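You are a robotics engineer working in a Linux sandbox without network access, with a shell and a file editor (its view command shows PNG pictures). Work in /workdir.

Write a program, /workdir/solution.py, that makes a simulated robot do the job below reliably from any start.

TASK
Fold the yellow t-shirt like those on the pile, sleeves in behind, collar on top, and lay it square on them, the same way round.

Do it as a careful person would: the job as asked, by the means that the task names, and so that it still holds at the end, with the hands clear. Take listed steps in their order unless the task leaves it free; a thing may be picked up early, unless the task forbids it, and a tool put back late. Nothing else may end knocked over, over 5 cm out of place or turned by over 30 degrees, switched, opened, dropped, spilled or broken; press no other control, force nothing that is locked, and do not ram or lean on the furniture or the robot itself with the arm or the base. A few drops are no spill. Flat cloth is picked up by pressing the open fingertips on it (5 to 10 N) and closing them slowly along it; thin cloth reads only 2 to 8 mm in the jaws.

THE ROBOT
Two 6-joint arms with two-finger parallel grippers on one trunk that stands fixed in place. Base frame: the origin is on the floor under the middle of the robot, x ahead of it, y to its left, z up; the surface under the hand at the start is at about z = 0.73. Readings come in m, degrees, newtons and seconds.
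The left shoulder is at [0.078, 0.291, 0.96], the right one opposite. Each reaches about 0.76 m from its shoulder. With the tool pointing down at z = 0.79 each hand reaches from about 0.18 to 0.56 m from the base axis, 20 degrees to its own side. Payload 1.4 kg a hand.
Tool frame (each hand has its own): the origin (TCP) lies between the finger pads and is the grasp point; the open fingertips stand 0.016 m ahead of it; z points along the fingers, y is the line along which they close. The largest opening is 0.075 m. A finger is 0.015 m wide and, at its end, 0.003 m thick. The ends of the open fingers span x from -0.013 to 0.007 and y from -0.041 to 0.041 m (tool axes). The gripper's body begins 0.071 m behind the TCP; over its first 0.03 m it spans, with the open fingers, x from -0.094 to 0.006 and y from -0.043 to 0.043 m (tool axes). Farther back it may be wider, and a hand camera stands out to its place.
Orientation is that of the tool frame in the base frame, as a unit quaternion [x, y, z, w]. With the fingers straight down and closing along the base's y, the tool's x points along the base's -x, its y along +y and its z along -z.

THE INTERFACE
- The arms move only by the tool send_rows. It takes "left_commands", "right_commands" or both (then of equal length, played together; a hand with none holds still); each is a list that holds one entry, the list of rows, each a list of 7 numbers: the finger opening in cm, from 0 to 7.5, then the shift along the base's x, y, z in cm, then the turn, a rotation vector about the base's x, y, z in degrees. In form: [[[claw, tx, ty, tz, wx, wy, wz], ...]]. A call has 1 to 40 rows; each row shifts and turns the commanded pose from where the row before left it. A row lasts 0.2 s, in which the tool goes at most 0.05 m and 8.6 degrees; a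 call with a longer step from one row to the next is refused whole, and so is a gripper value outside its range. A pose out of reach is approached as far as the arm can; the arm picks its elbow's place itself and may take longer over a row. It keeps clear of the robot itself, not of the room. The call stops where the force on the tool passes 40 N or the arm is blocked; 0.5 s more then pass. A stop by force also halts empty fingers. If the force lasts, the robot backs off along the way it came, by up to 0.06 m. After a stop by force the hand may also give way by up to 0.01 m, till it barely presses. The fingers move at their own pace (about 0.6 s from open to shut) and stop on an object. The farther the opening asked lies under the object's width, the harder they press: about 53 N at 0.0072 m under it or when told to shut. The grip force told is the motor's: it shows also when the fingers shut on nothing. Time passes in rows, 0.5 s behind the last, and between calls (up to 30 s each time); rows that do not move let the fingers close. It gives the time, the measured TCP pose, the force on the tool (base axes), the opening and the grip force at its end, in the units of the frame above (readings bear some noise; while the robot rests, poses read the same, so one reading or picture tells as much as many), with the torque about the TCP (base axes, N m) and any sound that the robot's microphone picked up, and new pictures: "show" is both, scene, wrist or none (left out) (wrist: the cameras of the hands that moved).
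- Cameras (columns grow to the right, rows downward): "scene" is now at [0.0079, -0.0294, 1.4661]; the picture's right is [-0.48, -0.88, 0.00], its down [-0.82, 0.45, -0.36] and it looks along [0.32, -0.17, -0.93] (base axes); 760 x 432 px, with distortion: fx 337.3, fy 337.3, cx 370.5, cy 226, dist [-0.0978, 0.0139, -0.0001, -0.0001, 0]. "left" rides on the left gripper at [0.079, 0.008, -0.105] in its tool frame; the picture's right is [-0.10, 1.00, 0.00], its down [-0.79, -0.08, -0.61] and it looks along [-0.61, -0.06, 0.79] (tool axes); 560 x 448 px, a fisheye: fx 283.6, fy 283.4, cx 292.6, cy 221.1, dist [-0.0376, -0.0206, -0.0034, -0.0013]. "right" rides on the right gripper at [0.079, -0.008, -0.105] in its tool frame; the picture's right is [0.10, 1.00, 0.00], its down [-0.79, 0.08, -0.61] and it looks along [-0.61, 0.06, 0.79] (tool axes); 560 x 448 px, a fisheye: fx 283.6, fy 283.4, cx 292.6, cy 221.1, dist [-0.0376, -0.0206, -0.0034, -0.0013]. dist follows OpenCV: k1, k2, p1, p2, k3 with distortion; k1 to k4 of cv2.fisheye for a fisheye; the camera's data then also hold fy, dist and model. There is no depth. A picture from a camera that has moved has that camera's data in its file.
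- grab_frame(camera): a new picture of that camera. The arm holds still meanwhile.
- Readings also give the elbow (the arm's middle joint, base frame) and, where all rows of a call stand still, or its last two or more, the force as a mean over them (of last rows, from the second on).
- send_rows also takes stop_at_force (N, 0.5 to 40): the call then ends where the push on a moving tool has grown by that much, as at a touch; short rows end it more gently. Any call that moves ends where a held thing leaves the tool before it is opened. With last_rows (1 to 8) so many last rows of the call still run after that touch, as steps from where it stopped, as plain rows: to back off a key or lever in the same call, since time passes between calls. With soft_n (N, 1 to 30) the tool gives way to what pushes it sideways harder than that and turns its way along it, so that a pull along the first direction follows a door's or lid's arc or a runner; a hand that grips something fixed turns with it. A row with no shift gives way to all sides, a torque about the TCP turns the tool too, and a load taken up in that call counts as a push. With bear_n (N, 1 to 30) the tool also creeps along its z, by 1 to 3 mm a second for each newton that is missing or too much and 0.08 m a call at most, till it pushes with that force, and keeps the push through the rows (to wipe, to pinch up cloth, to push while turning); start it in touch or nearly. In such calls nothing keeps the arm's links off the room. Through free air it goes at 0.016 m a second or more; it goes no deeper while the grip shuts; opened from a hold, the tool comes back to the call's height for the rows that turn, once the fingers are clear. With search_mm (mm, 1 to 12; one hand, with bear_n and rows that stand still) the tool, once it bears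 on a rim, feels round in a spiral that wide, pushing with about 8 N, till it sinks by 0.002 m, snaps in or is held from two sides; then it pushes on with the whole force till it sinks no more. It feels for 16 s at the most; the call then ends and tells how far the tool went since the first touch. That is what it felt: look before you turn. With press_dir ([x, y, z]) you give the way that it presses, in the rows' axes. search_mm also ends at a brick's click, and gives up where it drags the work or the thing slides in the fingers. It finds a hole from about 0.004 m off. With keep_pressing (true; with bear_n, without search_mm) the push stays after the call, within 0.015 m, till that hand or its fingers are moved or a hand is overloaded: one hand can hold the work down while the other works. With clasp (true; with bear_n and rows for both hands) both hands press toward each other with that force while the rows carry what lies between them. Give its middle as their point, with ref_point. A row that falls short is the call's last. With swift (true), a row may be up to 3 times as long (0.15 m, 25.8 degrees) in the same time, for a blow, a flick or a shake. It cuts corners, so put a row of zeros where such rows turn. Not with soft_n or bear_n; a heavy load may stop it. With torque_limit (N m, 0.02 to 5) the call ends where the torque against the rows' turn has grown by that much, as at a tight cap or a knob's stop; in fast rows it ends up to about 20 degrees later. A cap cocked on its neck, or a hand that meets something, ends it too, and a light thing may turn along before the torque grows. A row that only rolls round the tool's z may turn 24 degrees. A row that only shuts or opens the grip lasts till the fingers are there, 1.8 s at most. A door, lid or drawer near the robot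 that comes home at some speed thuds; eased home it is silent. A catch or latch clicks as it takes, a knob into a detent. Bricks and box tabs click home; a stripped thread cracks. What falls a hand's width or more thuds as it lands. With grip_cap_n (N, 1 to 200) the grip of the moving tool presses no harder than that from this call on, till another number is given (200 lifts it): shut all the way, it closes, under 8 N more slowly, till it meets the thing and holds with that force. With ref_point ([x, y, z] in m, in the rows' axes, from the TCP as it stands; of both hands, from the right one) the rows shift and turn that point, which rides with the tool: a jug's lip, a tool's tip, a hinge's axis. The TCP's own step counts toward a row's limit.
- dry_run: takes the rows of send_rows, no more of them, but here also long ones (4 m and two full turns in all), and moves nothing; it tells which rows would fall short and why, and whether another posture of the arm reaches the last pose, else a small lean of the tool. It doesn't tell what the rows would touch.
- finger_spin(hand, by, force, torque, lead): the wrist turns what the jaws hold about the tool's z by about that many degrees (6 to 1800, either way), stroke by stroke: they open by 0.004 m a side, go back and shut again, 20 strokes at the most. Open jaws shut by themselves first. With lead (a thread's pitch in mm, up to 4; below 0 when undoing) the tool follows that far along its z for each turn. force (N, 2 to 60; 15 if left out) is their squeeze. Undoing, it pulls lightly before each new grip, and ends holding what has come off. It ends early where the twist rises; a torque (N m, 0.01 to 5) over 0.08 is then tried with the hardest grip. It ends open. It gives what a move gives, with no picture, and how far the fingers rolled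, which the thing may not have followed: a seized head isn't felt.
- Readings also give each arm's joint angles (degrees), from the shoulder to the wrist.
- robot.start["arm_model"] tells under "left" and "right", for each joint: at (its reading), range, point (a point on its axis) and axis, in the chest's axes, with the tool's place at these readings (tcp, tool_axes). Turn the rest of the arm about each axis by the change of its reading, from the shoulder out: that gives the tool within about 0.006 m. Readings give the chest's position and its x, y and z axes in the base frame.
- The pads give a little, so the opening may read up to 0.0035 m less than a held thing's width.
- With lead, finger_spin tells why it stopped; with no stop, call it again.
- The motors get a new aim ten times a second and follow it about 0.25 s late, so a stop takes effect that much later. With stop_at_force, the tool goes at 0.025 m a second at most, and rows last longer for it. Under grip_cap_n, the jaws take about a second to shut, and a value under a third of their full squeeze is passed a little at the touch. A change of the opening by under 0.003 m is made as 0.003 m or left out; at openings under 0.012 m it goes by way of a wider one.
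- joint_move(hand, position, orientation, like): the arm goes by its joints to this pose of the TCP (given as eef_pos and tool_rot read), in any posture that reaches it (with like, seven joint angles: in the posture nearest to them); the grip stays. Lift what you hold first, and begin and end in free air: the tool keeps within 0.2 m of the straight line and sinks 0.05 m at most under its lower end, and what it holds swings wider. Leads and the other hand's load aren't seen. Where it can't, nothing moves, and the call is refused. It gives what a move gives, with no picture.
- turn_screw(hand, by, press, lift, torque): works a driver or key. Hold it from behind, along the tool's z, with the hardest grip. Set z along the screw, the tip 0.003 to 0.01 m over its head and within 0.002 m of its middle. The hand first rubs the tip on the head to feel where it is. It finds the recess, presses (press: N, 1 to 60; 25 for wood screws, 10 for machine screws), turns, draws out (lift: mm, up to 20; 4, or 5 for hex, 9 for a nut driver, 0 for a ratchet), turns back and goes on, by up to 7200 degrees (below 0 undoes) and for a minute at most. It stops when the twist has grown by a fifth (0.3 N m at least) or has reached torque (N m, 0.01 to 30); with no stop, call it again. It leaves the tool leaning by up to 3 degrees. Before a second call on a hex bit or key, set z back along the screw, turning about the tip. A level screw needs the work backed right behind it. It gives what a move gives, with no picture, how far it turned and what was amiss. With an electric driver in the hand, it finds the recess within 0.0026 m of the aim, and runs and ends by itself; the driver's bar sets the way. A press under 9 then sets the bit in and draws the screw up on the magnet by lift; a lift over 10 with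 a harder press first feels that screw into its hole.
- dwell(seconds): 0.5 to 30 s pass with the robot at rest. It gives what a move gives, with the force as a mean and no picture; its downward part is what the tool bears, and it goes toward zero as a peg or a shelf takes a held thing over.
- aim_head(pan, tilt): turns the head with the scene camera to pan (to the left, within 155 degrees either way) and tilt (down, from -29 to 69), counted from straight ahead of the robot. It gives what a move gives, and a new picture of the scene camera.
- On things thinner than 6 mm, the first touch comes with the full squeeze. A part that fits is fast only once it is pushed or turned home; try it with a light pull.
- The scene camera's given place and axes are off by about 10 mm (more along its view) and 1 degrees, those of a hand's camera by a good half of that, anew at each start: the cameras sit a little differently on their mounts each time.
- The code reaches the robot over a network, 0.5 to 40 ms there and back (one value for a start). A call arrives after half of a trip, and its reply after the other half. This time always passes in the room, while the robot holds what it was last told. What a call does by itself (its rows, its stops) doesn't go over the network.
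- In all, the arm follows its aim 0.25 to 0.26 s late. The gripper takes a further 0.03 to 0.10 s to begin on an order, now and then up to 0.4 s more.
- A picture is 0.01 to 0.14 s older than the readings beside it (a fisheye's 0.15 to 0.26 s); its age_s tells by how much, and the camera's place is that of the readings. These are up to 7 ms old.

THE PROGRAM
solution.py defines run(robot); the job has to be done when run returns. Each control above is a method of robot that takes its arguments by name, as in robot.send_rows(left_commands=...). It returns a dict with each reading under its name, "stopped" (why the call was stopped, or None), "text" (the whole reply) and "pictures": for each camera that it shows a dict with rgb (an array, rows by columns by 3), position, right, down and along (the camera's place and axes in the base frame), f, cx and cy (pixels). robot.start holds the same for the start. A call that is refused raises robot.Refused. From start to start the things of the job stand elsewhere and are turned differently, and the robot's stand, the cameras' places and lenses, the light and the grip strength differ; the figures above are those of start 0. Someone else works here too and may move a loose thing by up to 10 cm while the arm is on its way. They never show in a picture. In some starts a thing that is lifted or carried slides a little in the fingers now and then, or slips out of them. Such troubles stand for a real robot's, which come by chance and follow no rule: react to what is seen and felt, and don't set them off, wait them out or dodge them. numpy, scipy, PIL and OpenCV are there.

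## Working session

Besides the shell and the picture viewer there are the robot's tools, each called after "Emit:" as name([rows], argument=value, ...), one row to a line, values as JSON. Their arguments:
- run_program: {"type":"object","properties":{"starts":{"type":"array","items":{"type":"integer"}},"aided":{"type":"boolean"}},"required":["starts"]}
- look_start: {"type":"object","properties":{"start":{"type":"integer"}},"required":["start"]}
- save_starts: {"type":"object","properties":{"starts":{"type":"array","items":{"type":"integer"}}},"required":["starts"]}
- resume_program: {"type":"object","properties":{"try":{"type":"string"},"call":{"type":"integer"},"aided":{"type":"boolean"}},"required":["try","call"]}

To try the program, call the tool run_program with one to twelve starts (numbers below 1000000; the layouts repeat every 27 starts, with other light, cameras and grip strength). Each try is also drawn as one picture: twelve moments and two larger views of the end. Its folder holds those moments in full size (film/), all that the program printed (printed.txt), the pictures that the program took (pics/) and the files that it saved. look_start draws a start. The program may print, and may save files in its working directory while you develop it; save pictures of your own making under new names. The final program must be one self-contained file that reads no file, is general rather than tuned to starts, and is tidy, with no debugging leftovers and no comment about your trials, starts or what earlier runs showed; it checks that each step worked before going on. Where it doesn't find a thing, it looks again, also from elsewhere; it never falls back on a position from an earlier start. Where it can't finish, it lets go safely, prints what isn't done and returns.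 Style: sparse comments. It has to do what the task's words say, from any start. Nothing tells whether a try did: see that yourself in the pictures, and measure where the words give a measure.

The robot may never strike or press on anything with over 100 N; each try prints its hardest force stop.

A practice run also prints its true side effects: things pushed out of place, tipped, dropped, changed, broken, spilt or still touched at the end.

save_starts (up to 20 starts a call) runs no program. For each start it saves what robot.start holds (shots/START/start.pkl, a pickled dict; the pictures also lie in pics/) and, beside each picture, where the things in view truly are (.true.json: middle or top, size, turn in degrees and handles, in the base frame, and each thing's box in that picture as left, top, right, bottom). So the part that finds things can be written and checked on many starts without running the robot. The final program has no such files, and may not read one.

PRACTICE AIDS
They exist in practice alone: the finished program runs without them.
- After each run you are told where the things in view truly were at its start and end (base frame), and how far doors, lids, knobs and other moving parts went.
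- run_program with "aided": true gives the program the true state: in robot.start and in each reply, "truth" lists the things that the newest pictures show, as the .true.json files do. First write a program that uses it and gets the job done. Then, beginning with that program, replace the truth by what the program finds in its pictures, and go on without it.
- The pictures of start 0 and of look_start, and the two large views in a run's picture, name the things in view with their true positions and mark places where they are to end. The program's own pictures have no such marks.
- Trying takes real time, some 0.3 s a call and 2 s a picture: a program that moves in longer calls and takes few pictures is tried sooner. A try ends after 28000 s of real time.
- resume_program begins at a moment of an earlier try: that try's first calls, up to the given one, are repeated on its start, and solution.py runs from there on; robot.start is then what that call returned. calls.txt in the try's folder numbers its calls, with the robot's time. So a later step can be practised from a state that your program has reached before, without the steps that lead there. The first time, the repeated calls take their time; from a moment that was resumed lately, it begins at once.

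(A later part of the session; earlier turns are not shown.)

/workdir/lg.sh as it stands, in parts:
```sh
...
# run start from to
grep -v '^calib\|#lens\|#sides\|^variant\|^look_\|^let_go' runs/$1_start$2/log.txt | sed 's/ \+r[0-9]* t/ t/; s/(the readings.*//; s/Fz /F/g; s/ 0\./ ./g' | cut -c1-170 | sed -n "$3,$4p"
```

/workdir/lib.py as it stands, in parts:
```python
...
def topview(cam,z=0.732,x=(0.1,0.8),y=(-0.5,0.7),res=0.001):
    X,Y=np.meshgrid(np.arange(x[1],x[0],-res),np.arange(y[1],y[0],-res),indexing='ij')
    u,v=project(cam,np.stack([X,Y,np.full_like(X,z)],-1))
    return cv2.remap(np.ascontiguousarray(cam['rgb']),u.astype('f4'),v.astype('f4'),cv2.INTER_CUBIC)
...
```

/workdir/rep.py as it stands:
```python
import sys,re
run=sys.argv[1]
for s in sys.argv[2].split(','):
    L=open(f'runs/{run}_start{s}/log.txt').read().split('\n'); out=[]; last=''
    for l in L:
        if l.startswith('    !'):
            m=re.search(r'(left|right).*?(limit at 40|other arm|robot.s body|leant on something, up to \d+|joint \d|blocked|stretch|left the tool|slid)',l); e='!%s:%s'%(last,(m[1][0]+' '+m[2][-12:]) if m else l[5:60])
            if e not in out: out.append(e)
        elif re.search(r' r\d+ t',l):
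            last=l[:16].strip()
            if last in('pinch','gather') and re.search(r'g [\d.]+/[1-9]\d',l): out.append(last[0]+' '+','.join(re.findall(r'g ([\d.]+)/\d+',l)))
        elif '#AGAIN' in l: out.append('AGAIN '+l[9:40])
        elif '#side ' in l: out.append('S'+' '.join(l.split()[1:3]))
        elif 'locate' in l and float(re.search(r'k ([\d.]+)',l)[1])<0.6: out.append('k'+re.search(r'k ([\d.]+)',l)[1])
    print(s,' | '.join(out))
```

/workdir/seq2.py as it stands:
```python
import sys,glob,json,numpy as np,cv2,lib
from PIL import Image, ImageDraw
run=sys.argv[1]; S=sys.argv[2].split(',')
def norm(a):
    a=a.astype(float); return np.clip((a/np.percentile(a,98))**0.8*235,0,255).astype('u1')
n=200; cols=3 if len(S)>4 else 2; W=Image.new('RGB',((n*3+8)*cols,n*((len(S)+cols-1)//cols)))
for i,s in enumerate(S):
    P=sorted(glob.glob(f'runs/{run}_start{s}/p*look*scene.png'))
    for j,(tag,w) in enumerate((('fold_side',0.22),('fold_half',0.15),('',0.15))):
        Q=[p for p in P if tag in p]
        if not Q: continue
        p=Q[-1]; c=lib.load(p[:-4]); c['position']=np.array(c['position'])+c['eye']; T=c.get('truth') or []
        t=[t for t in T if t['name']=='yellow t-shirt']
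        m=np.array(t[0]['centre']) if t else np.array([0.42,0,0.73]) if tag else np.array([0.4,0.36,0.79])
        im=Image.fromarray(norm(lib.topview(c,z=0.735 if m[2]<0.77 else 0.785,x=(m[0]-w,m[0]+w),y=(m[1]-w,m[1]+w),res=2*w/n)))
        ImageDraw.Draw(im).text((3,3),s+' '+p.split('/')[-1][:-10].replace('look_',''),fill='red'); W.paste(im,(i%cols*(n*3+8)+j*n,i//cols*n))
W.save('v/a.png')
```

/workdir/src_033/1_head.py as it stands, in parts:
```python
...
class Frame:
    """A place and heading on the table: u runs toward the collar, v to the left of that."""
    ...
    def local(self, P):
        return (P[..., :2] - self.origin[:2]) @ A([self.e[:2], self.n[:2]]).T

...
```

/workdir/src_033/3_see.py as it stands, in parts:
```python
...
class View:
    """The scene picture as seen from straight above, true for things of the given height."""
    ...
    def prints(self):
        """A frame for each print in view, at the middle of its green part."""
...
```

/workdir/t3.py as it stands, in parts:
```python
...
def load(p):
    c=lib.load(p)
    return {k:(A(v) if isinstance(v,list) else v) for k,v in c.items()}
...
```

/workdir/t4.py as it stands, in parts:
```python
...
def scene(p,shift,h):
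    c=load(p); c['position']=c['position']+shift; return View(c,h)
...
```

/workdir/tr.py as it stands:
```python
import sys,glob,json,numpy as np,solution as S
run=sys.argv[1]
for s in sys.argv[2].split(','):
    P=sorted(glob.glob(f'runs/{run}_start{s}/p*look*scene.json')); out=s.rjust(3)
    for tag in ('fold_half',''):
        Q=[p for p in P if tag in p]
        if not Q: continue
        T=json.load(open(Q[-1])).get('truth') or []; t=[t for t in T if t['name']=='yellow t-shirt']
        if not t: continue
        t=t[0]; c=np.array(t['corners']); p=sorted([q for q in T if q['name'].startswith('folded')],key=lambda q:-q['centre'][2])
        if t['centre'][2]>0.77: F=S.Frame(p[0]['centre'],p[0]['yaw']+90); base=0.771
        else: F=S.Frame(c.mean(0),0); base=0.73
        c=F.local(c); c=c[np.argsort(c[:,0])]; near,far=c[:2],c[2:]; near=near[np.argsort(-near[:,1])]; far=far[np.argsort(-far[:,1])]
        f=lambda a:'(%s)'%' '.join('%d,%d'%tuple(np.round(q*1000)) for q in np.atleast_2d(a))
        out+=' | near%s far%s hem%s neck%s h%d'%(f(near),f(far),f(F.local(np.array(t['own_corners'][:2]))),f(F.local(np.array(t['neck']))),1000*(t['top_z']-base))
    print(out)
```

Emit:
run_program(starts=[2,13,8,25,3,4,5,7,10,11,14,21], aided=true)

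```text
start 2: the program ran to its end; ended at 187 s after 59 calls; force stops 0; side effects: none; picture: runs/034_start2/film.png
truly, at the start (base frame, m): yellow t-shirt middle [0.426, 0.018, 0.732], its own corners (two of the hem, then the upper outer ends) [[0.195, 0.125, 0.732], [0.255, -0.17, 0.732], [0.57, -0.188, 0.733], [0.479, 0.263, 0.733]], the middle of its top edge [0.602, 0.053, 0.732], 100% lying open; checked towel middle [0.306, -0.391, 0.752], its own corners [[0.275, -0.285, 0.731], [0.234, -0.354, 0.731], [0.371, -0.509, 0.731], [0.386, -0.335, 0.737]], 22% lying open; folded yellow t-shirt middle [0.348, 0.448, 0.76], turned -83.0 degrees; folded yellow t-shirt middle [0.342, 0.455, 0.74], turned -86.0 degrees
truly, at the end (base frame, m): yellow t-shirt middle [0.344, 0.44, 0.785], its own corners (two of the hem, then the upper outer ends) [[0.403, 0.492, 0.781], [0.424, 0.391, 0.779], [0.38, 0.444, 0.775], [0.399, 0.418, 0.782]], the middle of its top edge [0.44, 0.474, 0.772], 28% lying open; checked towel middle [0.306, -0.391, 0.752], its own corners [[0.275, -0.285, 0.731], [0.234, -0.354, 0.731], [0.371, -0.509, 0.731], [0.386, -0.335, 0.737]], 22% lying open; folded yellow t-shirt middle [0.357, 0.429, 0.76], turned -82.0 degrees; folded yellow t-shirt middle [0.351, 0.434, 0.74], turned -84.0 degrees; teal tray middle [0.572, -0.41, 0.742], turned -90.0 degrees
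truly, parts that move: door lever turns from 0 (shut) to 40 (open) degrees: -0 at the start, -0 to -0 on the way, -0 at the end

start 13: the program ran to its end; ended at 154 s after 52 calls; force stops 0; side effects: none; picture: runs/034_start13/film.png
truly, at the start (base frame, m): yellow t-shirt middle [0.381, -0.046, 0.732], its own corners (two of the hem, then the upper outer ends) [[0.178, 0.107, 0.732], [0.174, -0.194, 0.733], [0.479, -0.278, 0.733], [0.485, 0.183, 0.733]], the middle of its top edge [0.561, -0.048, 0.732], 100% lying open; checked towel middle [0.306, -0.441, 0.752], its own corners [[0.275, -0.335, 0.731], [0.234, -0.404, 0.731], [0.371, -0.559, 0.731], [0.386, -0.385, 0.737]], 22% lying open; folded yellow t-shirt middle [0.394, 0.434, 0.76], turned -121.0 degrees; folded yellow t-shirt middle [0.385, 0.444, 0.74], turned -124.0 degrees; teal tray middle [0.572, -0.46, 0.742], turned -90.0 degrees
truly, at the end (base frame, m): yellow t-shirt middle [0.382, 0.438, 0.786], its own corners (two of the hem, then the upper outer ends) [[0.455, 0.446, 0.776], [0.373, 0.387, 0.781], [0.44, 0.415, 0.782], [0.41, 0.406, 0.772]], the middle of its top edge [0.455, 0.356, 0.772], 30% lying open; folded yellow t-shirt middle [0.393, 0.432, 0.76], turned -121.0 degrees; checked towel middle [0.306, -0.441, 0.752], its own corners [[0.275, -0.335, 0.731], [0.234, -0.404, 0.731], [0.371, -0.559, 0.731], [0.386, -0.385, 0.737]], 22% lying open; folded yellow t-shirt middle [0.385, 0.443, 0.74], turned -124.0 degrees; teal tray middle [0.572, -0.46, 0.742], turned -90.0 degrees
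truly, parts that move: second window handle turns from 0 (shut) to 90 (open) degrees: 0 at the start, 0 to 0 on the way, 0 at the end

start 8: the program ran to its end; ended at 175 s after 59 calls; force stops 0; side effects: none; picture: runs/034_start8/film.png
truly, at the start (base frame, m): yellow t-shirt middle [0.425, 0.026, 0.732], its own corners (two of the hem, then the upper outer ends) [[0.216, 0.171, 0.732], [0.224, -0.13, 0.732], [0.532, -0.201, 0.733], [0.519, 0.259, 0.733]], the middle of its top edge [0.605, 0.031, 0.732], 100% lying open; folded yellow t-shirt middle [0.388, 0.383, 0.76], turned -67.0 degrees; folded yellow t-shirt middle [0.38, 0.389, 0.74], turned -70.0 degrees; checked towel middle [0.256, -0.441, 0.752], its own corners [[0.225, -0.335, 0.731], [0.184, -0.404, 0.731], [0.321, -0.559, 0.731], [0.336, -0.385, 0.737]], 22% lying open; teal tray middle [0.522, -0.46, 0.742], turned -90.0 degrees
truly, at the end (base frame, m): yellow t-shirt middle [0.387, 0.353, 0.783], its own corners (two of the hem, then the upper outer ends) [[0.438, 0.409, 0.772], [0.455, 0.292, 0.777], [0.445, 0.365, 0.772], [0.447, 0.358, 0.78]], the middle of its top edge [0.49, 0.398, 0.773], 34% lying open; folded yellow t-shirt middle [0.392, 0.361, 0.74], turned -75.0 degrees; checked towel middle [0.256, -0.441, 0.752], its own corners [[0.225, -0.335, 0.731], [0.184, -0.404, 0.731], [0.321, -0.559, 0.731], [0.336, -0.385, 0.737]], 22% lying open; teal tray middle [0.522, -0.46, 0.742], turned -90.0 degrees

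start 25: the program ran to its end; ended at 167 s after 55 calls; force stops 0; side effects: none; picture: runs/034_start25/film.png
truly, at the start (base frame, m): yellow t-shirt middle [0.394, 0.031, 0.732], its own corners (two of the hem, then the upper outer ends) [[0.166, 0.144, 0.732], [0.217, -0.152, 0.732], [0.532, -0.179, 0.733], [0.454, 0.275, 0.733]], the middle of its top edge [0.571, 0.061, 0.732], 100% lying open; folded yellow t-shirt middle [0.331, 0.464, 0.76], turned -102.0 degrees; checked towel middle [0.256, -0.391, 0.752], its own corners [[0.225, -0.285, 0.731], [0.184, -0.354, 0.731], [0.321, -0.509, 0.731], [0.336, -0.335, 0.737]], 22% lying open; folded yellow t-shirt middle [0.323, 0.47, 0.74], turned -104.0 degrees
truly, at the end (base frame, m): yellow t-shirt middle [0.304, 0.443, 0.785], its own corners (two of the hem, then the upper outer ends) [[0.372, 0.465, 0.785], [0.363, 0.367, 0.778], [0.321, 0.424, 0.776], [0.347, 0.445, 0.777]], the middle of its top edge [0.402, 0.396, 0.772], 29% lying open; checked towel middle [0.256, -0.391, 0.752], its own corners [[0.225, -0.285, 0.731], [0.184, -0.354, 0.731], [0.321, -0.509, 0.731], [0.336, -0.335, 0.737]], 22% lying open; folded yellow t-shirt middle [0.323, 0.437, 0.76], turned -101.0 degrees; folded yellow t-shirt middle [0.316, 0.442, 0.74], turned -104.0 degrees; teal tray middle [0.522, -0.41, 0.742], turned -90.0 degrees
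truly, parts that move: second window handle turns from 0 (shut) to 90 (open) degrees: 0 at the start, 0 to 0 on the way, 0 at the end

start 3: the program ran to its end; ended at 150 s after 52 calls; force stops 0; side effects: none; picture: runs/034_start3/film.png
truly, at the start (base frame, m): yellow t-shirt middle [0.403, -0.061, 0.732], its own corners (two of the hem, then the upper outer ends) [[0.194, 0.084, 0.732], [0.202, -0.217, 0.732], [0.51, -0.288, 0.733], [0.497, 0.172, 0.733]], the middle of its top edge [0.583, -0.056, 0.732], 100% lying open; folded yellow t-shirt middle [0.376, 0.347, 0.76], turned -85.0 degrees; checked towel middle [0.256, -0.441, 0.752], its own corners [[0.225, -0.335, 0.731], [0.184, -0.404, 0.731], [0.321, -0.559, 0.731], [0.336, -0.385, 0.737]], 22% lying open; folded yellow t-shirt middle [0.37, 0.352, 0.74], turned -88.0 degrees; teal tray middle [0.522, -0.46, 0.742], turned -90.0 degrees
truly, at the end (base frame, m): yellow t-shirt middle [0.371, 0.342, 0.785], its own corners (two of the hem, then the upper outer ends) [[0.407, 0.42, 0.784], [0.421, 0.311, 0.782], [0.424, 0.355, 0.772], [0.432, 0.377, 0.772]], the middle of its top edge [0.479, 0.345, 0.773], 32% lying open; folded yellow t-shirt middle [0.376, 0.346, 0.76], turned -85.0 degrees; folded yellow t-shirt middle [0.37, 0.352, 0.74], turned -88.0 degrees; checked towel middle [0.256, -0.441, 0.752], its own corners [[0.225, -0.335, 0.731], [0.184, -0.404, 0.731], [0.321, -0.559, 0.731], [0.336, -0.385, 0.737]], 22% lying open; teal tray middle [0.522, -0.46, 0.742], turned -90.0 degrees

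start 4: the program ran to its end; ended at 146 s after 51 calls; force stops 0; side effects: none; picture: runs/034_start4/film.png
truly, at the start (base frame, m): yellow t-shirt middle [0.401, -0.084, 0.732], its own corners (two of the hem, then the upper outer ends) [[0.202, 0.074, 0.732], [0.19, -0.227, 0.732], [0.493, -0.318, 0.733], [0.51, 0.142, 0.733]], the middle of its top edge [0.581, -0.091, 0.732], 100% lying open; folded yellow t-shirt middle [0.351, 0.29, 0.76], turned -82.0 degrees; folded yellow t-shirt middle [0.344, 0.297, 0.74], turned -85.0 degrees; checked towel middle [0.256, -0.541, 0.752], its own corners [[0.225, -0.435, 0.731], [0.184, -0.504, 0.731], [0.321, -0.659, 0.731], [0.336, -0.485, 0.737]], 22% lying open; teal tray middle [0.522, -0.56, 0.742], turned -90.0 degrees
truly, at the end (base frame, m): yellow t-shirt middle [0.334, 0.264, 0.786], its own corners (two of the hem, then the upper outer ends) [[0.33, 0.166, 0.743], [0.387, 0.239, 0.782], [0.386, 0.264, 0.772], [0.359, 0.344, 0.772]], the middle of its top edge [0.443, 0.285, 0.772], 30% lying open; folded yellow t-shirt middle [0.351, 0.29, 0.76], turned -82.0 degrees; folded yellow t-shirt middle [0.344, 0.297, 0.74], turned -85.0 degrees; checked towel middle [0.256, -0.541, 0.752], its own corners [[0.225, -0.435, 0.731], [0.184, -0.504, 0.731], [0.321, -0.659, 0.731], [0.336, -0.485, 0.737]], 22% lying open

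start 5: the program ran to its end; ended at 142 s after 51 calls; force stops 0; side effects: none; picture: runs/034_start5/film.png
truly, at the start (base frame, m): yellow t-shirt middle [0.382, -0.122, 0.732], its own corners (two of the hem, then the upper outer ends) [[0.17, 0.019, 0.732], [0.184, -0.282, 0.732], [0.493, -0.347, 0.733], [0.472, 0.113, 0.733]], the middle of its top edge [0.562, -0.113, 0.732], 100% lying open; folded yellow t-shirt middle [0.356, 0.284, 0.76], turned -103.0 degrees; folded yellow t-shirt middle [0.349, 0.29, 0.74], turned -106.0 degrees; checked towel middle [0.307, -0.541, 0.752], its own corners [[0.275, -0.435, 0.731], [0.234, -0.504, 0.731], [0.371, -0.658, 0.731], [0.386, -0.485, 0.737]], 22% lying open
truly, at the end (base frame, m): yellow t-shirt middle [0.342, 0.287, 0.784], its own corners (two of the hem, then the upper outer ends) [[0.393, 0.342, 0.781], [0.359, 0.225, 0.777], [0.401, 0.283, 0.772], [0.386, 0.322, 0.772]], the middle of its top edge [0.455, 0.252, 0.772], 34% lying open; folded yellow t-shirt middle [0.356, 0.284, 0.76], turned -103.0 degrees; folded yellow t-shirt middle [0.349, 0.29, 0.74], turned -106.0 degrees; checked towel middle [0.307, -0.541, 0.752], its own corners [[0.275, -0.435, 0.731], [0.234, -0.504, 0.731], [0.371, -0.658, 0.731], [0.386, -0.485, 0.737]], 22% lying open
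truly, parts that move: door lever turns from 0 (shut) to 40 (open) degrees: -0 at the start, -0 to -0 on the way, -0 at the end; second window handle turns from 0 (shut) to 90 (open) degrees: 0 at the start, 0 to 0 on the way, 0 at the end

start 7: the program ran to its end; ended at 153 s after 51 calls; force stops 0; side effects: none; picture: runs/034_start7/film.png
truly, at the start (base frame, m): yellow t-shirt middle [0.492, -0.072, 0.732], its own corners (two of the hem, then the upper outer ends) [[0.271, 0.054, 0.732], [0.306, -0.245, 0.732], [0.619, -0.289, 0.733], [0.565, 0.169, 0.733]], the middle of its top edge [0.671, -0.051, 0.732], 100% lying open; checked towel middle [0.356, -0.492, 0.752], its own corners [[0.325, -0.385, 0.731], [0.284, -0.454, 0.731], [0.421, -0.609, 0.731], [0.436, -0.435, 0.737]], 22% lying open; folded yellow t-shirt middle [0.512, 0.317, 0.76], turned -104.0 degrees; folded yellow t-shirt middle [0.505, 0.323, 0.74], turned -107.0 degrees
truly, at the end (base frame, m): yellow t-shirt middle [0.5, 0.306, 0.782], its own corners (two of the hem, then the upper outer ends) [[0.55, 0.364, 0.777], [0.555, 0.26, 0.775], [0.555, 0.314, 0.782], [0.56, 0.299, 0.772]], the middle of its top edge [0.603, 0.264, 0.772], 33% lying open; checked towel middle [0.356, -0.492, 0.752], its own corners [[0.325, -0.385, 0.731], [0.284, -0.454, 0.731], [0.421, -0.609, 0.731], [0.436, -0.435, 0.737]], 22% lying open; folded yellow t-shirt middle [0.512, 0.317, 0.76], turned -104.0 degrees; folded yellow t-shirt middle [0.505, 0.323, 0.74], turned -107.0 degrees
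truly, parts that move: door lever turns from 0 (shut) to 40 (open) degrees: -0 at the start, -0 to -0 on the way, -0 at the end

start 10: the program ran to its end; ended at 170 s after 59 calls; force stops 0; side effects: none; picture: runs/034_start10/film.png
truly, at the start (base frame, m): yellow t-shirt middle [0.411, -0.02, 0.732], its own corners (two of the hem, then the upper outer ends) [[0.209, 0.135, 0.732], [0.202, -0.166, 0.732], [0.506, -0.253, 0.733], [0.517, 0.208, 0.733]], the middle of its top edge [0.591, -0.024, 0.732], 100% lying open; checked towel middle [0.256, -0.441, 0.752], its own corners [[0.225, -0.335, 0.731], [0.184, -0.404, 0.731], [0.321, -0.559, 0.731], [0.336, -0.385, 0.737]], 22% lying open; folded yellow t-shirt middle [0.394, 0.407, 0.76], turned -96.0 degrees; folded yellow t-shirt middle [0.388, 0.412, 0.74], turned -99.0 degrees; teal tray middle [0.522, -0.46, 0.742], turned -90.0 degrees
truly, at the end (base frame, m): yellow t-shirt middle [0.39, 0.415, 0.784], its own corners (two of the hem, then the upper outer ends) [[0.455, 0.448, 0.784], [0.426, 0.373, 0.778], [0.449, 0.41, 0.772], [0.457, 0.423, 0.772]], the middle of its top edge [0.495, 0.375, 0.771], 32% lying open; folded yellow t-shirt middle [0.394, 0.4, 0.76], turned -99.0 degrees; folded yellow t-shirt middle [0.388, 0.406, 0.74], turned -101.0 degrees; checked towel middle [0.256, -0.441, 0.752], its own corners [[0.225, -0.335, 0.731], [0.184, -0.404, 0.731], [0.321, -0.559, 0.731], [0.336, -0.385, 0.737]], 22% lying open; teal tray middle [0.522, -0.46, 0.742], turned -90.0 degrees
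truly, parts that move: second window handle turns from 0 (shut) to 90 (open) degrees: 0 at the start, 0 to 0 on the way, 0 at the end

start 11: the program ran to its end; ended at 143 s after 51 calls; force stops 0; side effects: none; picture: runs/034_start11/film.png
truly, at the start (base frame, m): yellow t-shirt middle [0.382, -0.053, 0.732], its own corners (two of the hem, then the upper outer ends) [[0.171, 0.089, 0.732], [0.183, -0.212, 0.732], [0.492, -0.279, 0.733], [0.473, 0.181, 0.733]], the middle of its top edge [0.562, -0.045, 0.732], 100% lying open; folded yellow t-shirt middle [0.422, 0.313, 0.76], turned -75.0 degrees; folded yellow t-shirt middle [0.415, 0.32, 0.74], turned -77.0 degrees; checked towel middle [0.306, -0.491, 0.752], its own corners [[0.275, -0.385, 0.731], [0.234, -0.454, 0.731], [0.371, -0.609, 0.731], [0.386, -0.435, 0.737]], 22% lying open; teal tray middle [0.572, -0.51, 0.742], turned -90.0 degrees
truly, at the end (base frame, m): yellow t-shirt middle [0.414, 0.307, 0.784], its own corners (two of the hem, then the upper outer ends) [[0.457, 0.37, 0.778], [0.493, 0.293, 0.775], [0.455, 0.341, 0.78], [0.453, 0.313, 0.776]], the middle of its top edge [0.515, 0.329, 0.772], 30% lying open; folded yellow t-shirt middle [0.422, 0.313, 0.76], turned -75.0 degrees; folded yellow t-shirt middle [0.415, 0.32, 0.74], turned -77.0 degrees; checked towel middle [0.306, -0.491, 0.752], its own corners [[0.275, -0.385, 0.731], [0.234, -0.454, 0.731], [0.371, -0.609, 0.731], [0.386, -0.435, 0.737]], 22% lying open

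start 14: the program ran to its end; ended at 153 s after 51 calls; force stops 0; side effects: none; picture: runs/034_start14/film.png
truly, at the start (base frame, m): yellow t-shirt middle [0.385, -0.056, 0.732], its own corners (two of the hem, then the upper outer ends) [[0.176, 0.089, 0.732], [0.184, -0.212, 0.732], [0.492, -0.284, 0.733], [0.48, 0.177, 0.733]], the middle of its top edge [0.565, -0.051, 0.732], 100% lying open; checked towel middle [0.306, -0.441, 0.752], its own corners [[0.275, -0.335, 0.731], [0.234, -0.404, 0.731], [0.371, -0.559, 0.731], [0.386, -0.385, 0.737]], 22% lying open; folded yellow t-shirt middle [0.381, 0.391, 0.76], turned -115.0 degrees; folded yellow t-shirt middle [0.373, 0.398, 0.74], turned -118.0 degrees; teal tray middle [0.572, -0.46, 0.742], turned -90.0 degrees
truly, at the end (base frame, m): yellow t-shirt middle [0.368, 0.39, 0.784], its own corners (two of the hem, then the upper outer ends) [[0.422, 0.401, 0.776], [0.389, 0.347, 0.778], [0.441, 0.375, 0.778], [0.415, 0.38, 0.772]], the middle of its top edge [0.459, 0.325, 0.772], 31% lying open; folded yellow t-shirt middle [0.381, 0.391, 0.76], turned -115.0 degrees; checked towel middle [0.306, -0.441, 0.752], its own corners [[0.275, -0.335, 0.731], [0.234, -0.404, 0.731], [0.371, -0.559, 0.731], [0.386, -0.385, 0.737]], 22% lying open; folded yellow t-shirt middle [0.373, 0.397, 0.74], turned -118.0 degrees; teal tray middle [0.572, -0.46, 0.742], turned -90.0 degrees

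start 21: the program ran to its end; ended at 147 s after 52 calls; force stops 0; side effects: none; picture: runs/034_start21/film.png
truly, at the start (base frame, m): yellow t-shirt middle [0.4, -0.119, 0.732], its own corners (two of the hem, then the upper outer ends) [[0.227, 0.068, 0.732], [0.17, -0.228, 0.733], [0.455, -0.364, 0.733], [0.543, 0.088, 0.733]], the middle of its top edge [0.576, -0.154, 0.732], 100% lying open; folded yellow t-shirt middle [0.376, 0.265, 0.76], turned -63.0 degrees; folded yellow t-shirt middle [0.367, 0.268, 0.74], turned -66.0 degrees; checked towel middle [0.256, -0.541, 0.752], its own corners [[0.225, -0.435, 0.731], [0.184, -0.504, 0.731], [0.321, -0.659, 0.731], [0.336, -0.485, 0.737]], 22% lying open
truly, at the end (base frame, m): yellow t-shirt middle [0.361, 0.264, 0.784], its own corners (two of the hem, then the upper outer ends) [[0.392, 0.338, 0.774], [0.415, 0.238, 0.78], [0.418, 0.308, 0.772], [0.409, 0.285, 0.772]], the middle of its top edge [0.461, 0.316, 0.772], 33% lying open; folded yellow t-shirt middle [0.376, 0.265, 0.76], turned -63.0 degrees; folded yellow t-shirt middle [0.367, 0.268, 0.74], turned -66.0 degrees; checked towel middle [0.256, -0.541, 0.752], its own corners [[0.225, -0.435, 0.731], [0.184, -0.504, 0.731], [0.321, -0.659, 0.731], [0.336, -0.485, 0.737]], 22% lying open
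truly, parts that move: door lever turns from 0 (shut) to 40 (open) degrees: -0 at the start, -0 to -0 on the way, -0 at the end
```

```bash
cd /workdir && S=2,13,8,25,3,4,5,7,10,11,14,21 && python3 rep.py 034 $S; cat > off.py <<'E'
import sys,glob,json,re,numpy as np,solution as S
for run in sys.argv[1].split(','):
  for s in sys.argv[2].split(','):
    d=f'runs/{run}_start{s}'; out=s.rjust(3)
    for tag in (sys.argv[3].split(',') if len(sys.argv)>3 else ('peek','stack')):
        P=sorted(glob.glob(d+f'/p*look_{tag}_scene.json'))
        if not P: continue
        T=json.load(open(P[-1])).get('truth') or []; t=[t for t in T if t['name']=='yellow t-shirt']
        if not t or t[0]['centre'][2]<0.77: continue
        t=t[0]; p=sorted([q for q in T if q['name'].startswith('folded')],key=lambda q:-q['centre'][2]); F=S.Frame(p[0]['centre'],p[0]['yaw']+90)
        c=F.local(np.array(t['corners']))*1000; ce=F.local(np.array(t['centre']))*1000; nk=F.local(np.array(t['neck']))*1000
        c=c[np.argsort(c[:,0])]; n,f=c[:2],c[2:]; n=n[np.argsort(-n[:,1])]; f=f[np.argsort(-f[:,1])]
        out+=' | c %3d %3d nk %3d %3d near %4d,%3d %4d,%4d far %3d,%3d %3d,%4d o%d h%d'%(*ce,*nk,*n.ravel(),*f.ravel(),100*t['lies_open'],t['top_z']*1000-771)
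    print(out)
E
python3 off.py 034 $S
cat > pp.py <<'E'
import sys,glob,json,numpy as np,cv2,lib
from PIL import Image, ImageDraw
# run starts tags : top views from scene and wrist pictures, centred on the true shirt
run=sys.argv[1]; S=sys.argv[2].split(','); tags=sys.argv[3].split(',')
def norm(a):
    a=a.astype(float); return np.clip((a/np.percentile(a,98))**0.9*235,0,255).astype('u1')
n=230; cols=max(1,1850//(n*len(tags)+8)); W=Image.new('RGB',((n*len(tags)+8)*cols,n*((len(S)+cols-1)//cols))); w=0.145
for i,s in enumerate(S):
    for j,tag in enumerate(tags):
        Q=sorted(glob.glob(f'runs/{run}_start{s}/p??_{tag}.png'))
        if not Q: continue
        p=Q[-1]; c=lib.load(p[:-4]); R=[q for q in sorted(glob.glob(f'runs/{run}_start{s}/p??_look*scene.json')) if q.split('/')[-1][:3]<=p.split('/')[-1][:3]]
        T=json.load(open(R[-1])).get('truth') or []; t=[t for t in T if t['name']=='yellow t-shirt']
        if t: m=np.array(t[0]['centre'])
        else:
            import solution as So
            c2=lib.load(R[-1][:-5]); c2={k:np.array(v) if isinstance(v,list) else v for k,v in c2.items()}; c2['position']=c2['position']+c2['eye']; m=max(So.View(c2,0.06).prints(),key=lambda f:f.origin[1]).origin+[0,0,0.06]
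        if 'eye' in c: c['position']=np.array(c['position'])+c['eye']
        im=Image.fromarray(norm(lib.topview(c,z=0.74 if m[2]<0.77 else 0.785,x=(m[0]-w,m[0]+w),y=(m[1]-w,m[1]+w),res=2*w/n)))
        ImageDraw.Draw(im).text((3,3),s+' '+p.split('/')[-1][:-4].replace('look_',''),fill='red'); W.paste(im,(i%cols*(n*len(tags)+8)+j*n,i//cols*n))
W.save('v/a.png')
E
python3 pp.py 034 $S look_peek_scene,look_stack_scene,peek_left,inspect_left
```

```text
2 S-1 left | p 5.7 | p 3.5 | S1 right | p 4.0 | p 7.3,7.4 | g 7.3,6.0
13 S1 right | p 2.9 | S-1 left | p 2.5 | p 3.8 | p 7.0,6.5 | g 6.5,7.2
8 S-1 left | p 3.0 | S1 right | p 3.5 | p 4.3 | p 7.5,7.0 | g 5.1,5.5
25 S-1 left | p 2.9 | S1 right | p 2.7 | p 7.3,7.3 | g 8.4,6.5
3 S1 right | p 4.0 | S-1 left | p 4.0 | p 7.6,7.3 | g 8.3,6.6
4 S1 right | p 2.8 | p 4.0 | S-1 left | p 3.4 | p 7.4,6.5 | g 6.8,7.4
5 S1 right | p 4.0 | S-1 left | p 4.0 | p 3.6 | p 6.8,6.4 | g 8.0,6.8
7 S1 right | p 3.8 | S-1 left | p 4.0 | p 3.5 | p 7.0,7.4 | g 7.4,8.2
10 S1 right | p 2.8 | p 3.8 | S-1 left | p 1.8 | p 3.8 | p 3.5 | p 6.6,6.6 | g 4.6,7.7 | g 7.7 | g 8.8
11 S1 right | S-1 left | p 4.1 | p 6.8,7.5 | g 7.5,7.1
14 S1 right | p 4.0 | S-1 left | p 3.6 | p 7.9,6.8 | g 7.2,7.6
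21 S1 right | p 4.5 | S-1 left | p 3.2 | p 7.3,6.7 | g 8.5,7.8
  2 | c -11  10 nk  81  34 near  -94, 90  -78, -70 far  77, 83  88, -50 o26 h47 | c -11  10 nk  87  29 near  -99, 90  -80, -70 far  79, 93  97, -47 o28 h43
 13 | c -14   2 nk  83 -18 near  -79, 94 -103, -60 far  85, 81  59, -98 o27 h46 | c -12   0 nk  92 -33 near  -80, 92 -102, -61 far  89, 80  96, -82 o30 h41
  8 | c -12   2 nk  96  16 near  -98, 87  -97, -89 far  69,108  77, -97 o33 h43 | c -13   1 nk  96  11 near  -99, 86  -99, -88 far  77,106  77,-100 o34 h39
 25 | c -20   4 nk  82 -11 near  -88, 94 -110, -68 far  89, 72  91, -64 o28 h45 | c -19   2 nk  85 -25 near  -89, 93 -110, -68 far  94, 65  55,-102 o28 h41
  3 | c  -5  -2 nk 100  -5 near  -98, 68  -82, -87 far  67,105  85,-100 o31 h47 | c  -5  -3 nk 102  -9 near  -97, 68  -78, -93 far  72,103  85,-102 o32 h45
  4 | c -17 -15 nk  87   5 near  -98, 29  -95, -88 far  74, 89  87, -89 o28 h48 | c -20 -23 nk  90 -17 near  -88, 39 -105, -89 far  75, 80  79,-109 o30 h43
  5 | c -13   0 nk 101  -2 near -107, 87  -86, -97 far  70, 99  97, -87 o32 h44 | c -14   0 nk 103  -8 near -107, 86  -92, -91 far  76, 94 100, -93 o34 h38
  7 | c  -9 -12 nk  98 -24 near -101, 66  -71,-106 far  57, 93  91,-107 o32 h45 | c  -8 -13 nk 101 -29 near -101, 66  -74,-107 far  66, 90  94,-112 o33 h37
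 10 | c  -5  16 nk  97   0 near  -82,109  -90, -67 far  77,101  76, -81 o28 h45 | c  -6  14 nk 103  -8 near  -87,109  -93, -65 far  87, 95  87, -84 o32 h38
 11 | c  -7  -2 nk  92  -3 near  -93, 76  -80, -79 far  70, 89  87, -89 o28 h47 | c  -9  -3 nk  93  -8 near  -94, 76  -76, -86 far  73, 84  92, -94 o30 h41
 14 | c -11  -3 nk  93 -14 near -101, 76  -97, -81 far  75, 89  80,-100 o30 h48 | c -11  -6 nk  98 -26 near -102, 74  -98, -81 far  85, 84 107, -77 o31 h40
 21 | c -13   5 nk 100   7 near  -98, 92 -102, -75 far  78,101  77, -96 o32 h42 | c -13   5 nk  98   6 near  -99, 92 -102, -75 far  81,102  78, -98 o33 h40
```

View /workdir/v/a.png

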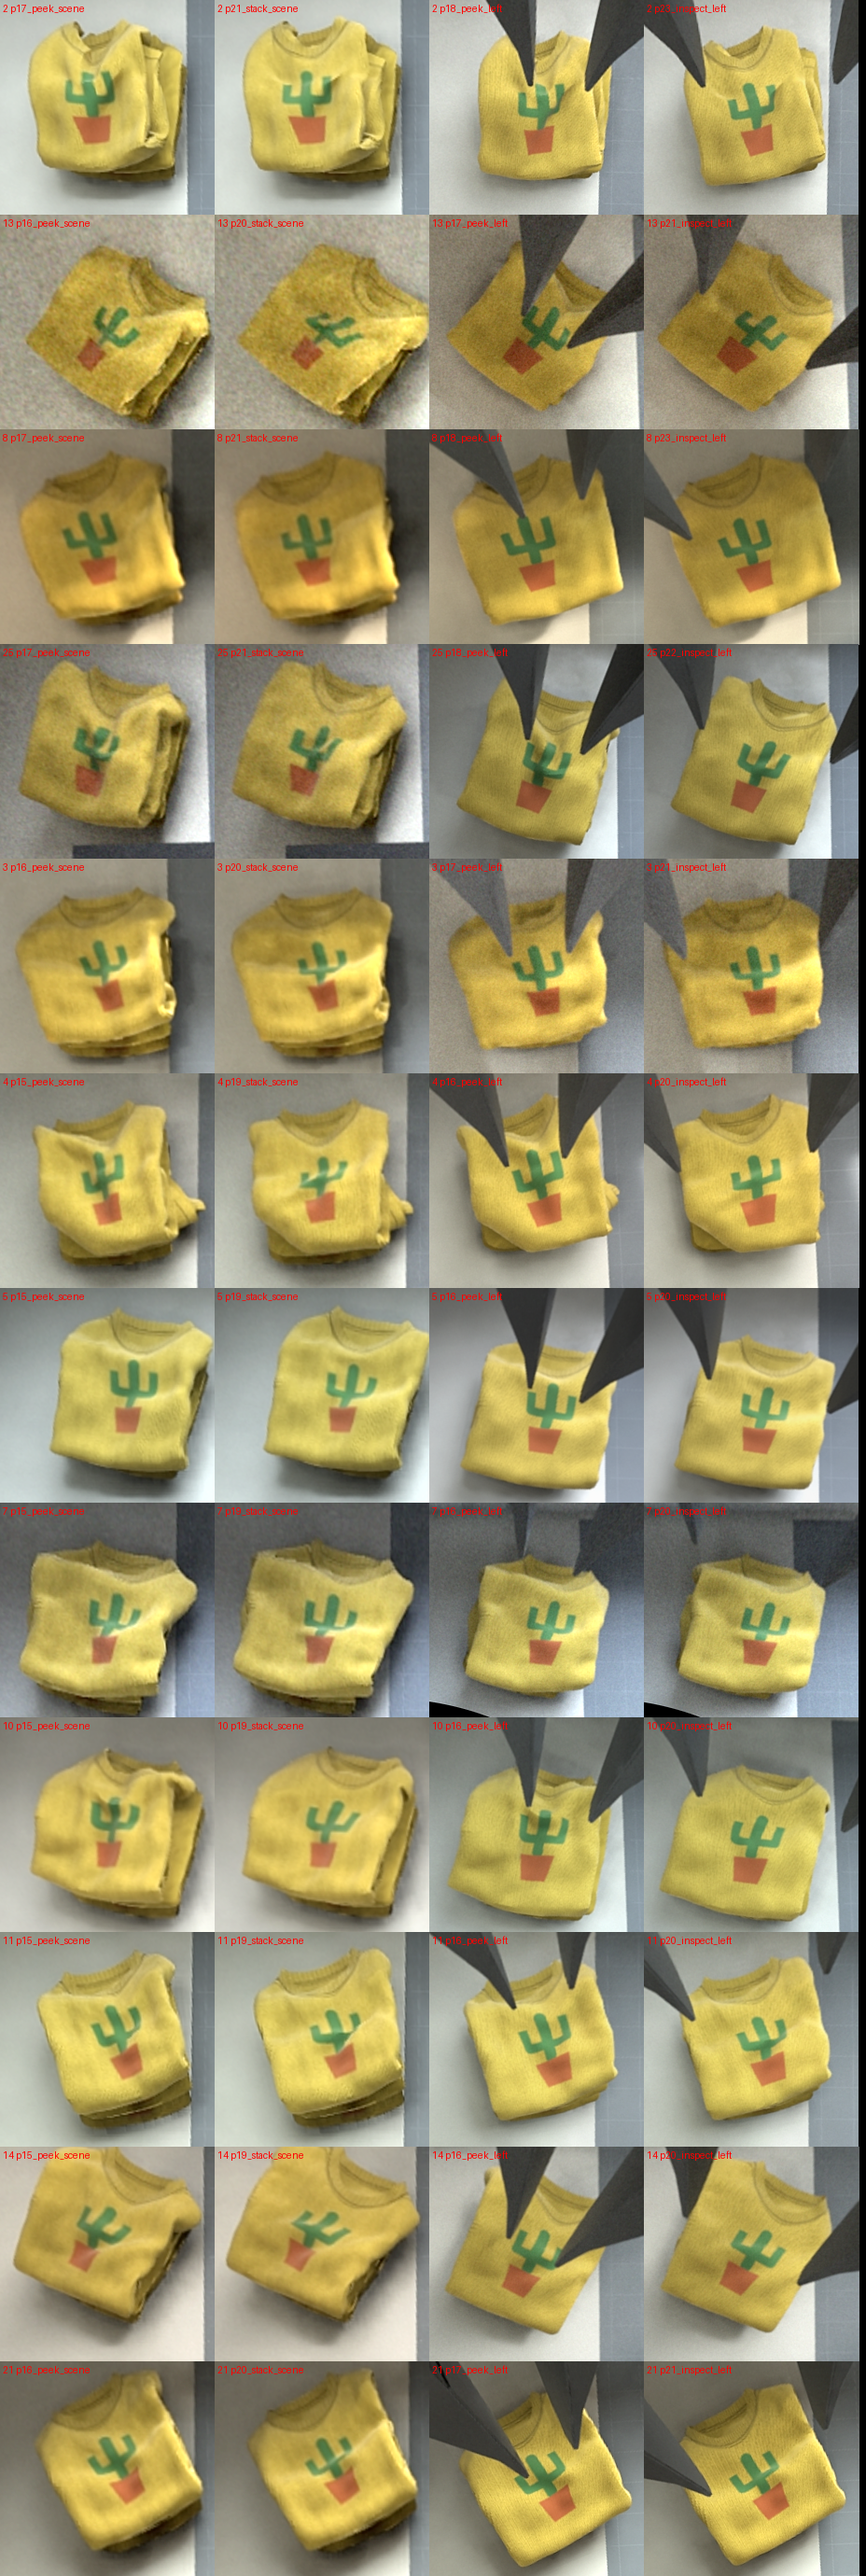

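```bash
cd /workdir && S=2,13,8,25,3,4,5,7,10,11,14,21 && python3 tr.py 034 $S | cut -d'|' -f1,2; python3 fl.py 034 $S; python3 seq2.py 034 $S; grep -h '^smooth' runs/034_start{13,4,14,5,21}/log.txt | sed 's/ \+r[0-9]* t/ t/' | cut -c1-170
```

```text
  2 | near(-102,66 -76,-96) far(70,100 108,-70) hem(58,45 65,-76) neck(101,14) h43 
 13 | near(-90,72 -96,-82) far(80,104 106,-93) hem(50,43 32,-56) neck(114,-4) h38 
  8 | near(-91,80 -88,-90) far(85,112 95,-103) hem(59,42 46,-80) neck(108,19) h38 
 25 | near(-98,73 -85,-83) far(86,104 98,-93) hem(50,57 70,-17) neck(105,1) h36 
  3 | near(-88,76 -92,-72) far(84,108 95,-112) hem(46,59 42,-43) neck(109,-17) h42 
  4 | near(-90,85 -91,-87) far(79,101 102,-98) hem(60,37 54,-41) neck(104,8) h35 
  5 | near(-100,94 -98,-76) far(101,87 95,-104) hem(30,62 24,-48) neck(111,-8) h38 
  7 | near(-103,80 -85,-85) far(87,102 100,-97) hem(27,67 55,-30) neck(107,-13) h38 
 10 | near(-95,81 -90,-92) far(76,108 110,-97) hem(50,47 44,-42) neck(112,-11) h40 
 11 | near(-95,74 -86,-80) far(81,93 101,-87) hem(51,48 70,-39) neck(99,-2) h37 
 14 | near(-93,84 -97,-67) far(102,92 86,-109) hem(41,30 34,-32) neck(108,-15) h39 
 21 | near(-95,80 -95,-82) far(88,101 103,-98) hem(55,48 35,-51) neck(111,7) h37 
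  2 -1 n032 f350 | hem L   3, 149 R   4, -22 slv L 309, 230 R 278,  -4 h22 | hem L  -2,  39 R  -4, -33 slv L 295, -43 R 266, -16 h24 w 176 144 nk 374 3
 13  1 n047 f350 | hem L   4,  30 R   5,-149 slv L 297, -41 R 312,-227 h22 | hem L  -1,  19 R  23, -20 slv L 298, -50 R 311,  33 h25 w 152 166 nk 378 -3
  8 -1 n053 f341 | hem L   2, 150 R   9, -14 slv L 309, 231 R 314,  25 h23 | hem L  -5,  27 R   2, -35 slv L 303, -27 R 311,  14 h22 w 166 190 nk 372 9
 25 -1 n046 f339 | hem L   2, 150 R   6,  -5 slv L 308, 230 R 296,  35 h17 | hem L   0,  20 R  -1, -23 slv L 306, -28 R 285,  22 h23 w 158 170 nk 375 0
  3  1 n044 f332 | hem L   1,  40 R   4,-149 slv L 296, -31 R 310,-232 h26 | hem L   0,  32 R   5, -15 slv L 287, -26 R 290, -63 h24 w 168 166 nk 376 -10
  4  1 n050 f333 | hem L  10,  33 R   2,-150 slv L 290, -43 R 308,-231 h24 | hem L  -2,  39 R   3, -29 slv L 281, -37 R 294,  19 h23 w 170 166 nk 371 -2
  5  1 n035 f350 | hem L   5,  43 R   5,-149 slv L 284, -34 R 310,-230 h22 | hem L  -4,  44 R  16, -48 slv L 285, -37 R 308,  33 h24 w 180 174 nk 372 -5
  7  1 n028 f350 | hem L   7,  31 R   5,-149 slv L 301, -24 R 313,-233 h25 | hem L  -5,  44 R   4, -26 slv L 287, -13 R 301,  29 h25 w 176 182 nk 365 -12
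 10  1 n051 f335 | hem L   5,  49 R   5,-148 slv L 293, -37 R 313,-232 h23 | hem L  -5,  39 R   7, -16 slv L 276,   1 R 296,  -4 h28 w 170 180 nk 370 -4
 11  1 n043 f350 | hem L   6,  34 R   4,-149 slv L 301, -30 R 309,-231 h25 | hem L  -2,  37 R   4, -19 slv L 301, -44 R 298,   2 h26 w 170 162 nk 371 -10
 14  1 n058 f350 | hem L  10,   4 R   3,-149 slv L 307, -28 R 310,-231 h23 | hem L   5,   3 R   4,  -3 slv L 301, -17 R 311,  28 h25 w 142 176 nk 374 -5
 21  1 n050 f340 | hem L   1,  28 R   3,-149 slv L 303, -46 R 311,-231 h24 | hem L  -5,  30 R   3,  -9 slv L 302, -42 R 307,  27 h23 w 156 180 nk 373 -6
smooth t139.5 | l 0.416 0.443 0.785 (-32 11 -29) e[0,0,1] Fz 2 g 0.0/42 | r 0.376 0.396 0.800 (-35 5 75) e[4,3,15] Fz 3 g 0.0/37
smooth t141.7 | l 0.425 0.454 0.784 (-31 12 -28) e[-3,-8,0] Fz 2 g 0.0/42 | r 0.368 0.380 0.795 (-35 6 62) e[8,6,9] Fz 3 g 0.0/37
smooth t144.5 | l 0.446 0.490 0.893 (-32 13 -8) e[0,0,-9] Fz -1 g 0.0/42 | r 0.350 0.348 0.897 (-32 8 54) e[8,1,-7] Fz -1 g 0.0/37
smooth t132.8 | l 0.364 0.338 0.784 (5 12 -34) e[2,4,1] Fz 1 g 0.0/43 | r 0.376 0.257 0.789 (6 12 36) e[4,2,7] Fz 2 g 0.0/44
smooth t135.2 | l 0.357 0.365 0.784 (6 11 -35) e[-2,-4,0] Fz 2 g 0.0/44 | r 0.376 0.235 0.786 (7 12 37) e[0,15,4] Fz 2 g 0.0/44
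smooth t137.6 | l 0.356 0.385 0.896 (7 10 -35) e[0,-4,-6] Fz -1 g 0.0/44 | r 0.375 0.201 0.882 (5 10 33) e[-4,1,-18] Fz -2 g 0.0/44
smooth t138.1 | l 0.411 0.418 0.785 (-27 11 -31) e[2,2,3] Fz 1 g 0.0/42 | r 0.376 0.349 0.793 (-26 11 51) e[4,0,10] Fz 3 g 0.0/40
smooth t140.8 | l 0.424 0.444 0.783 (-26 12 -31) e[-1,-4,1] Fz 1 g 0.0/41 | r 0.364 0.327 0.792 (-27 11 48) e[8,9,9] Fz 0 g 0.0/41
smooth t143.1 | l 0.432 0.467 0.892 (-26 12 -15) e[-3,1,-9] Fz 0 g 0.0/42 | r 0.350 0.298 0.886 (-27 11 38) e[2,-2,-15] Fz -3 g 0.0/40
smooth t129.1 | l 0.380 0.324 0.783 (-13 12 -34) e[2,3,-1] Fz 3 g 0.0/46 | r 0.369 0.234 0.783 (-13 12 35) e[2,-2,0] Fz 4 g 0.0/44
smooth t131.1 | l 0.380 0.332 0.782 (-12 11 -36) e[-3,-10,-1] Fz 2 g 0.0/45 | r 0.367 0.224 0.782 (-12 12 37) e[5,8,-1] Fz 2 g 0.0/44
smooth t134.0 | l 0.389 0.370 0.895 (-12 11 -36) e[-1,-5,-6] Fz -1 g 0.0/45 | r 0.357 0.184 0.895 (-13 11 35) e[3,1,-6] Fz -1 g 0.0/44
smooth t133.9 | l 0.367 0.314 0.784 (26 12 -35) e[1,2,1] Fz 2 g 0.0/36 | r 0.408 0.235 0.783 (25 17 52) e[1,-2,2] Fz 1 g 0.0/38
smooth t136.1 | l 0.358 0.327 0.784 (25 12 -35) e[2,-5,1] Fz 2 g 0.0/37 | r 0.411 0.229 0.783 (28 19 52) e[-6,11,2] Fz 2 g 0.0/38
smooth t138.6 | l 0.338 0.360 0.894 (26 10 -34) e[-3,-2,-6] Fz -3 g 0.0/37 | r 0.428 0.188 0.884 (23 15 50) e[-3,0,-16] Fz -2 g 0.0/39
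```

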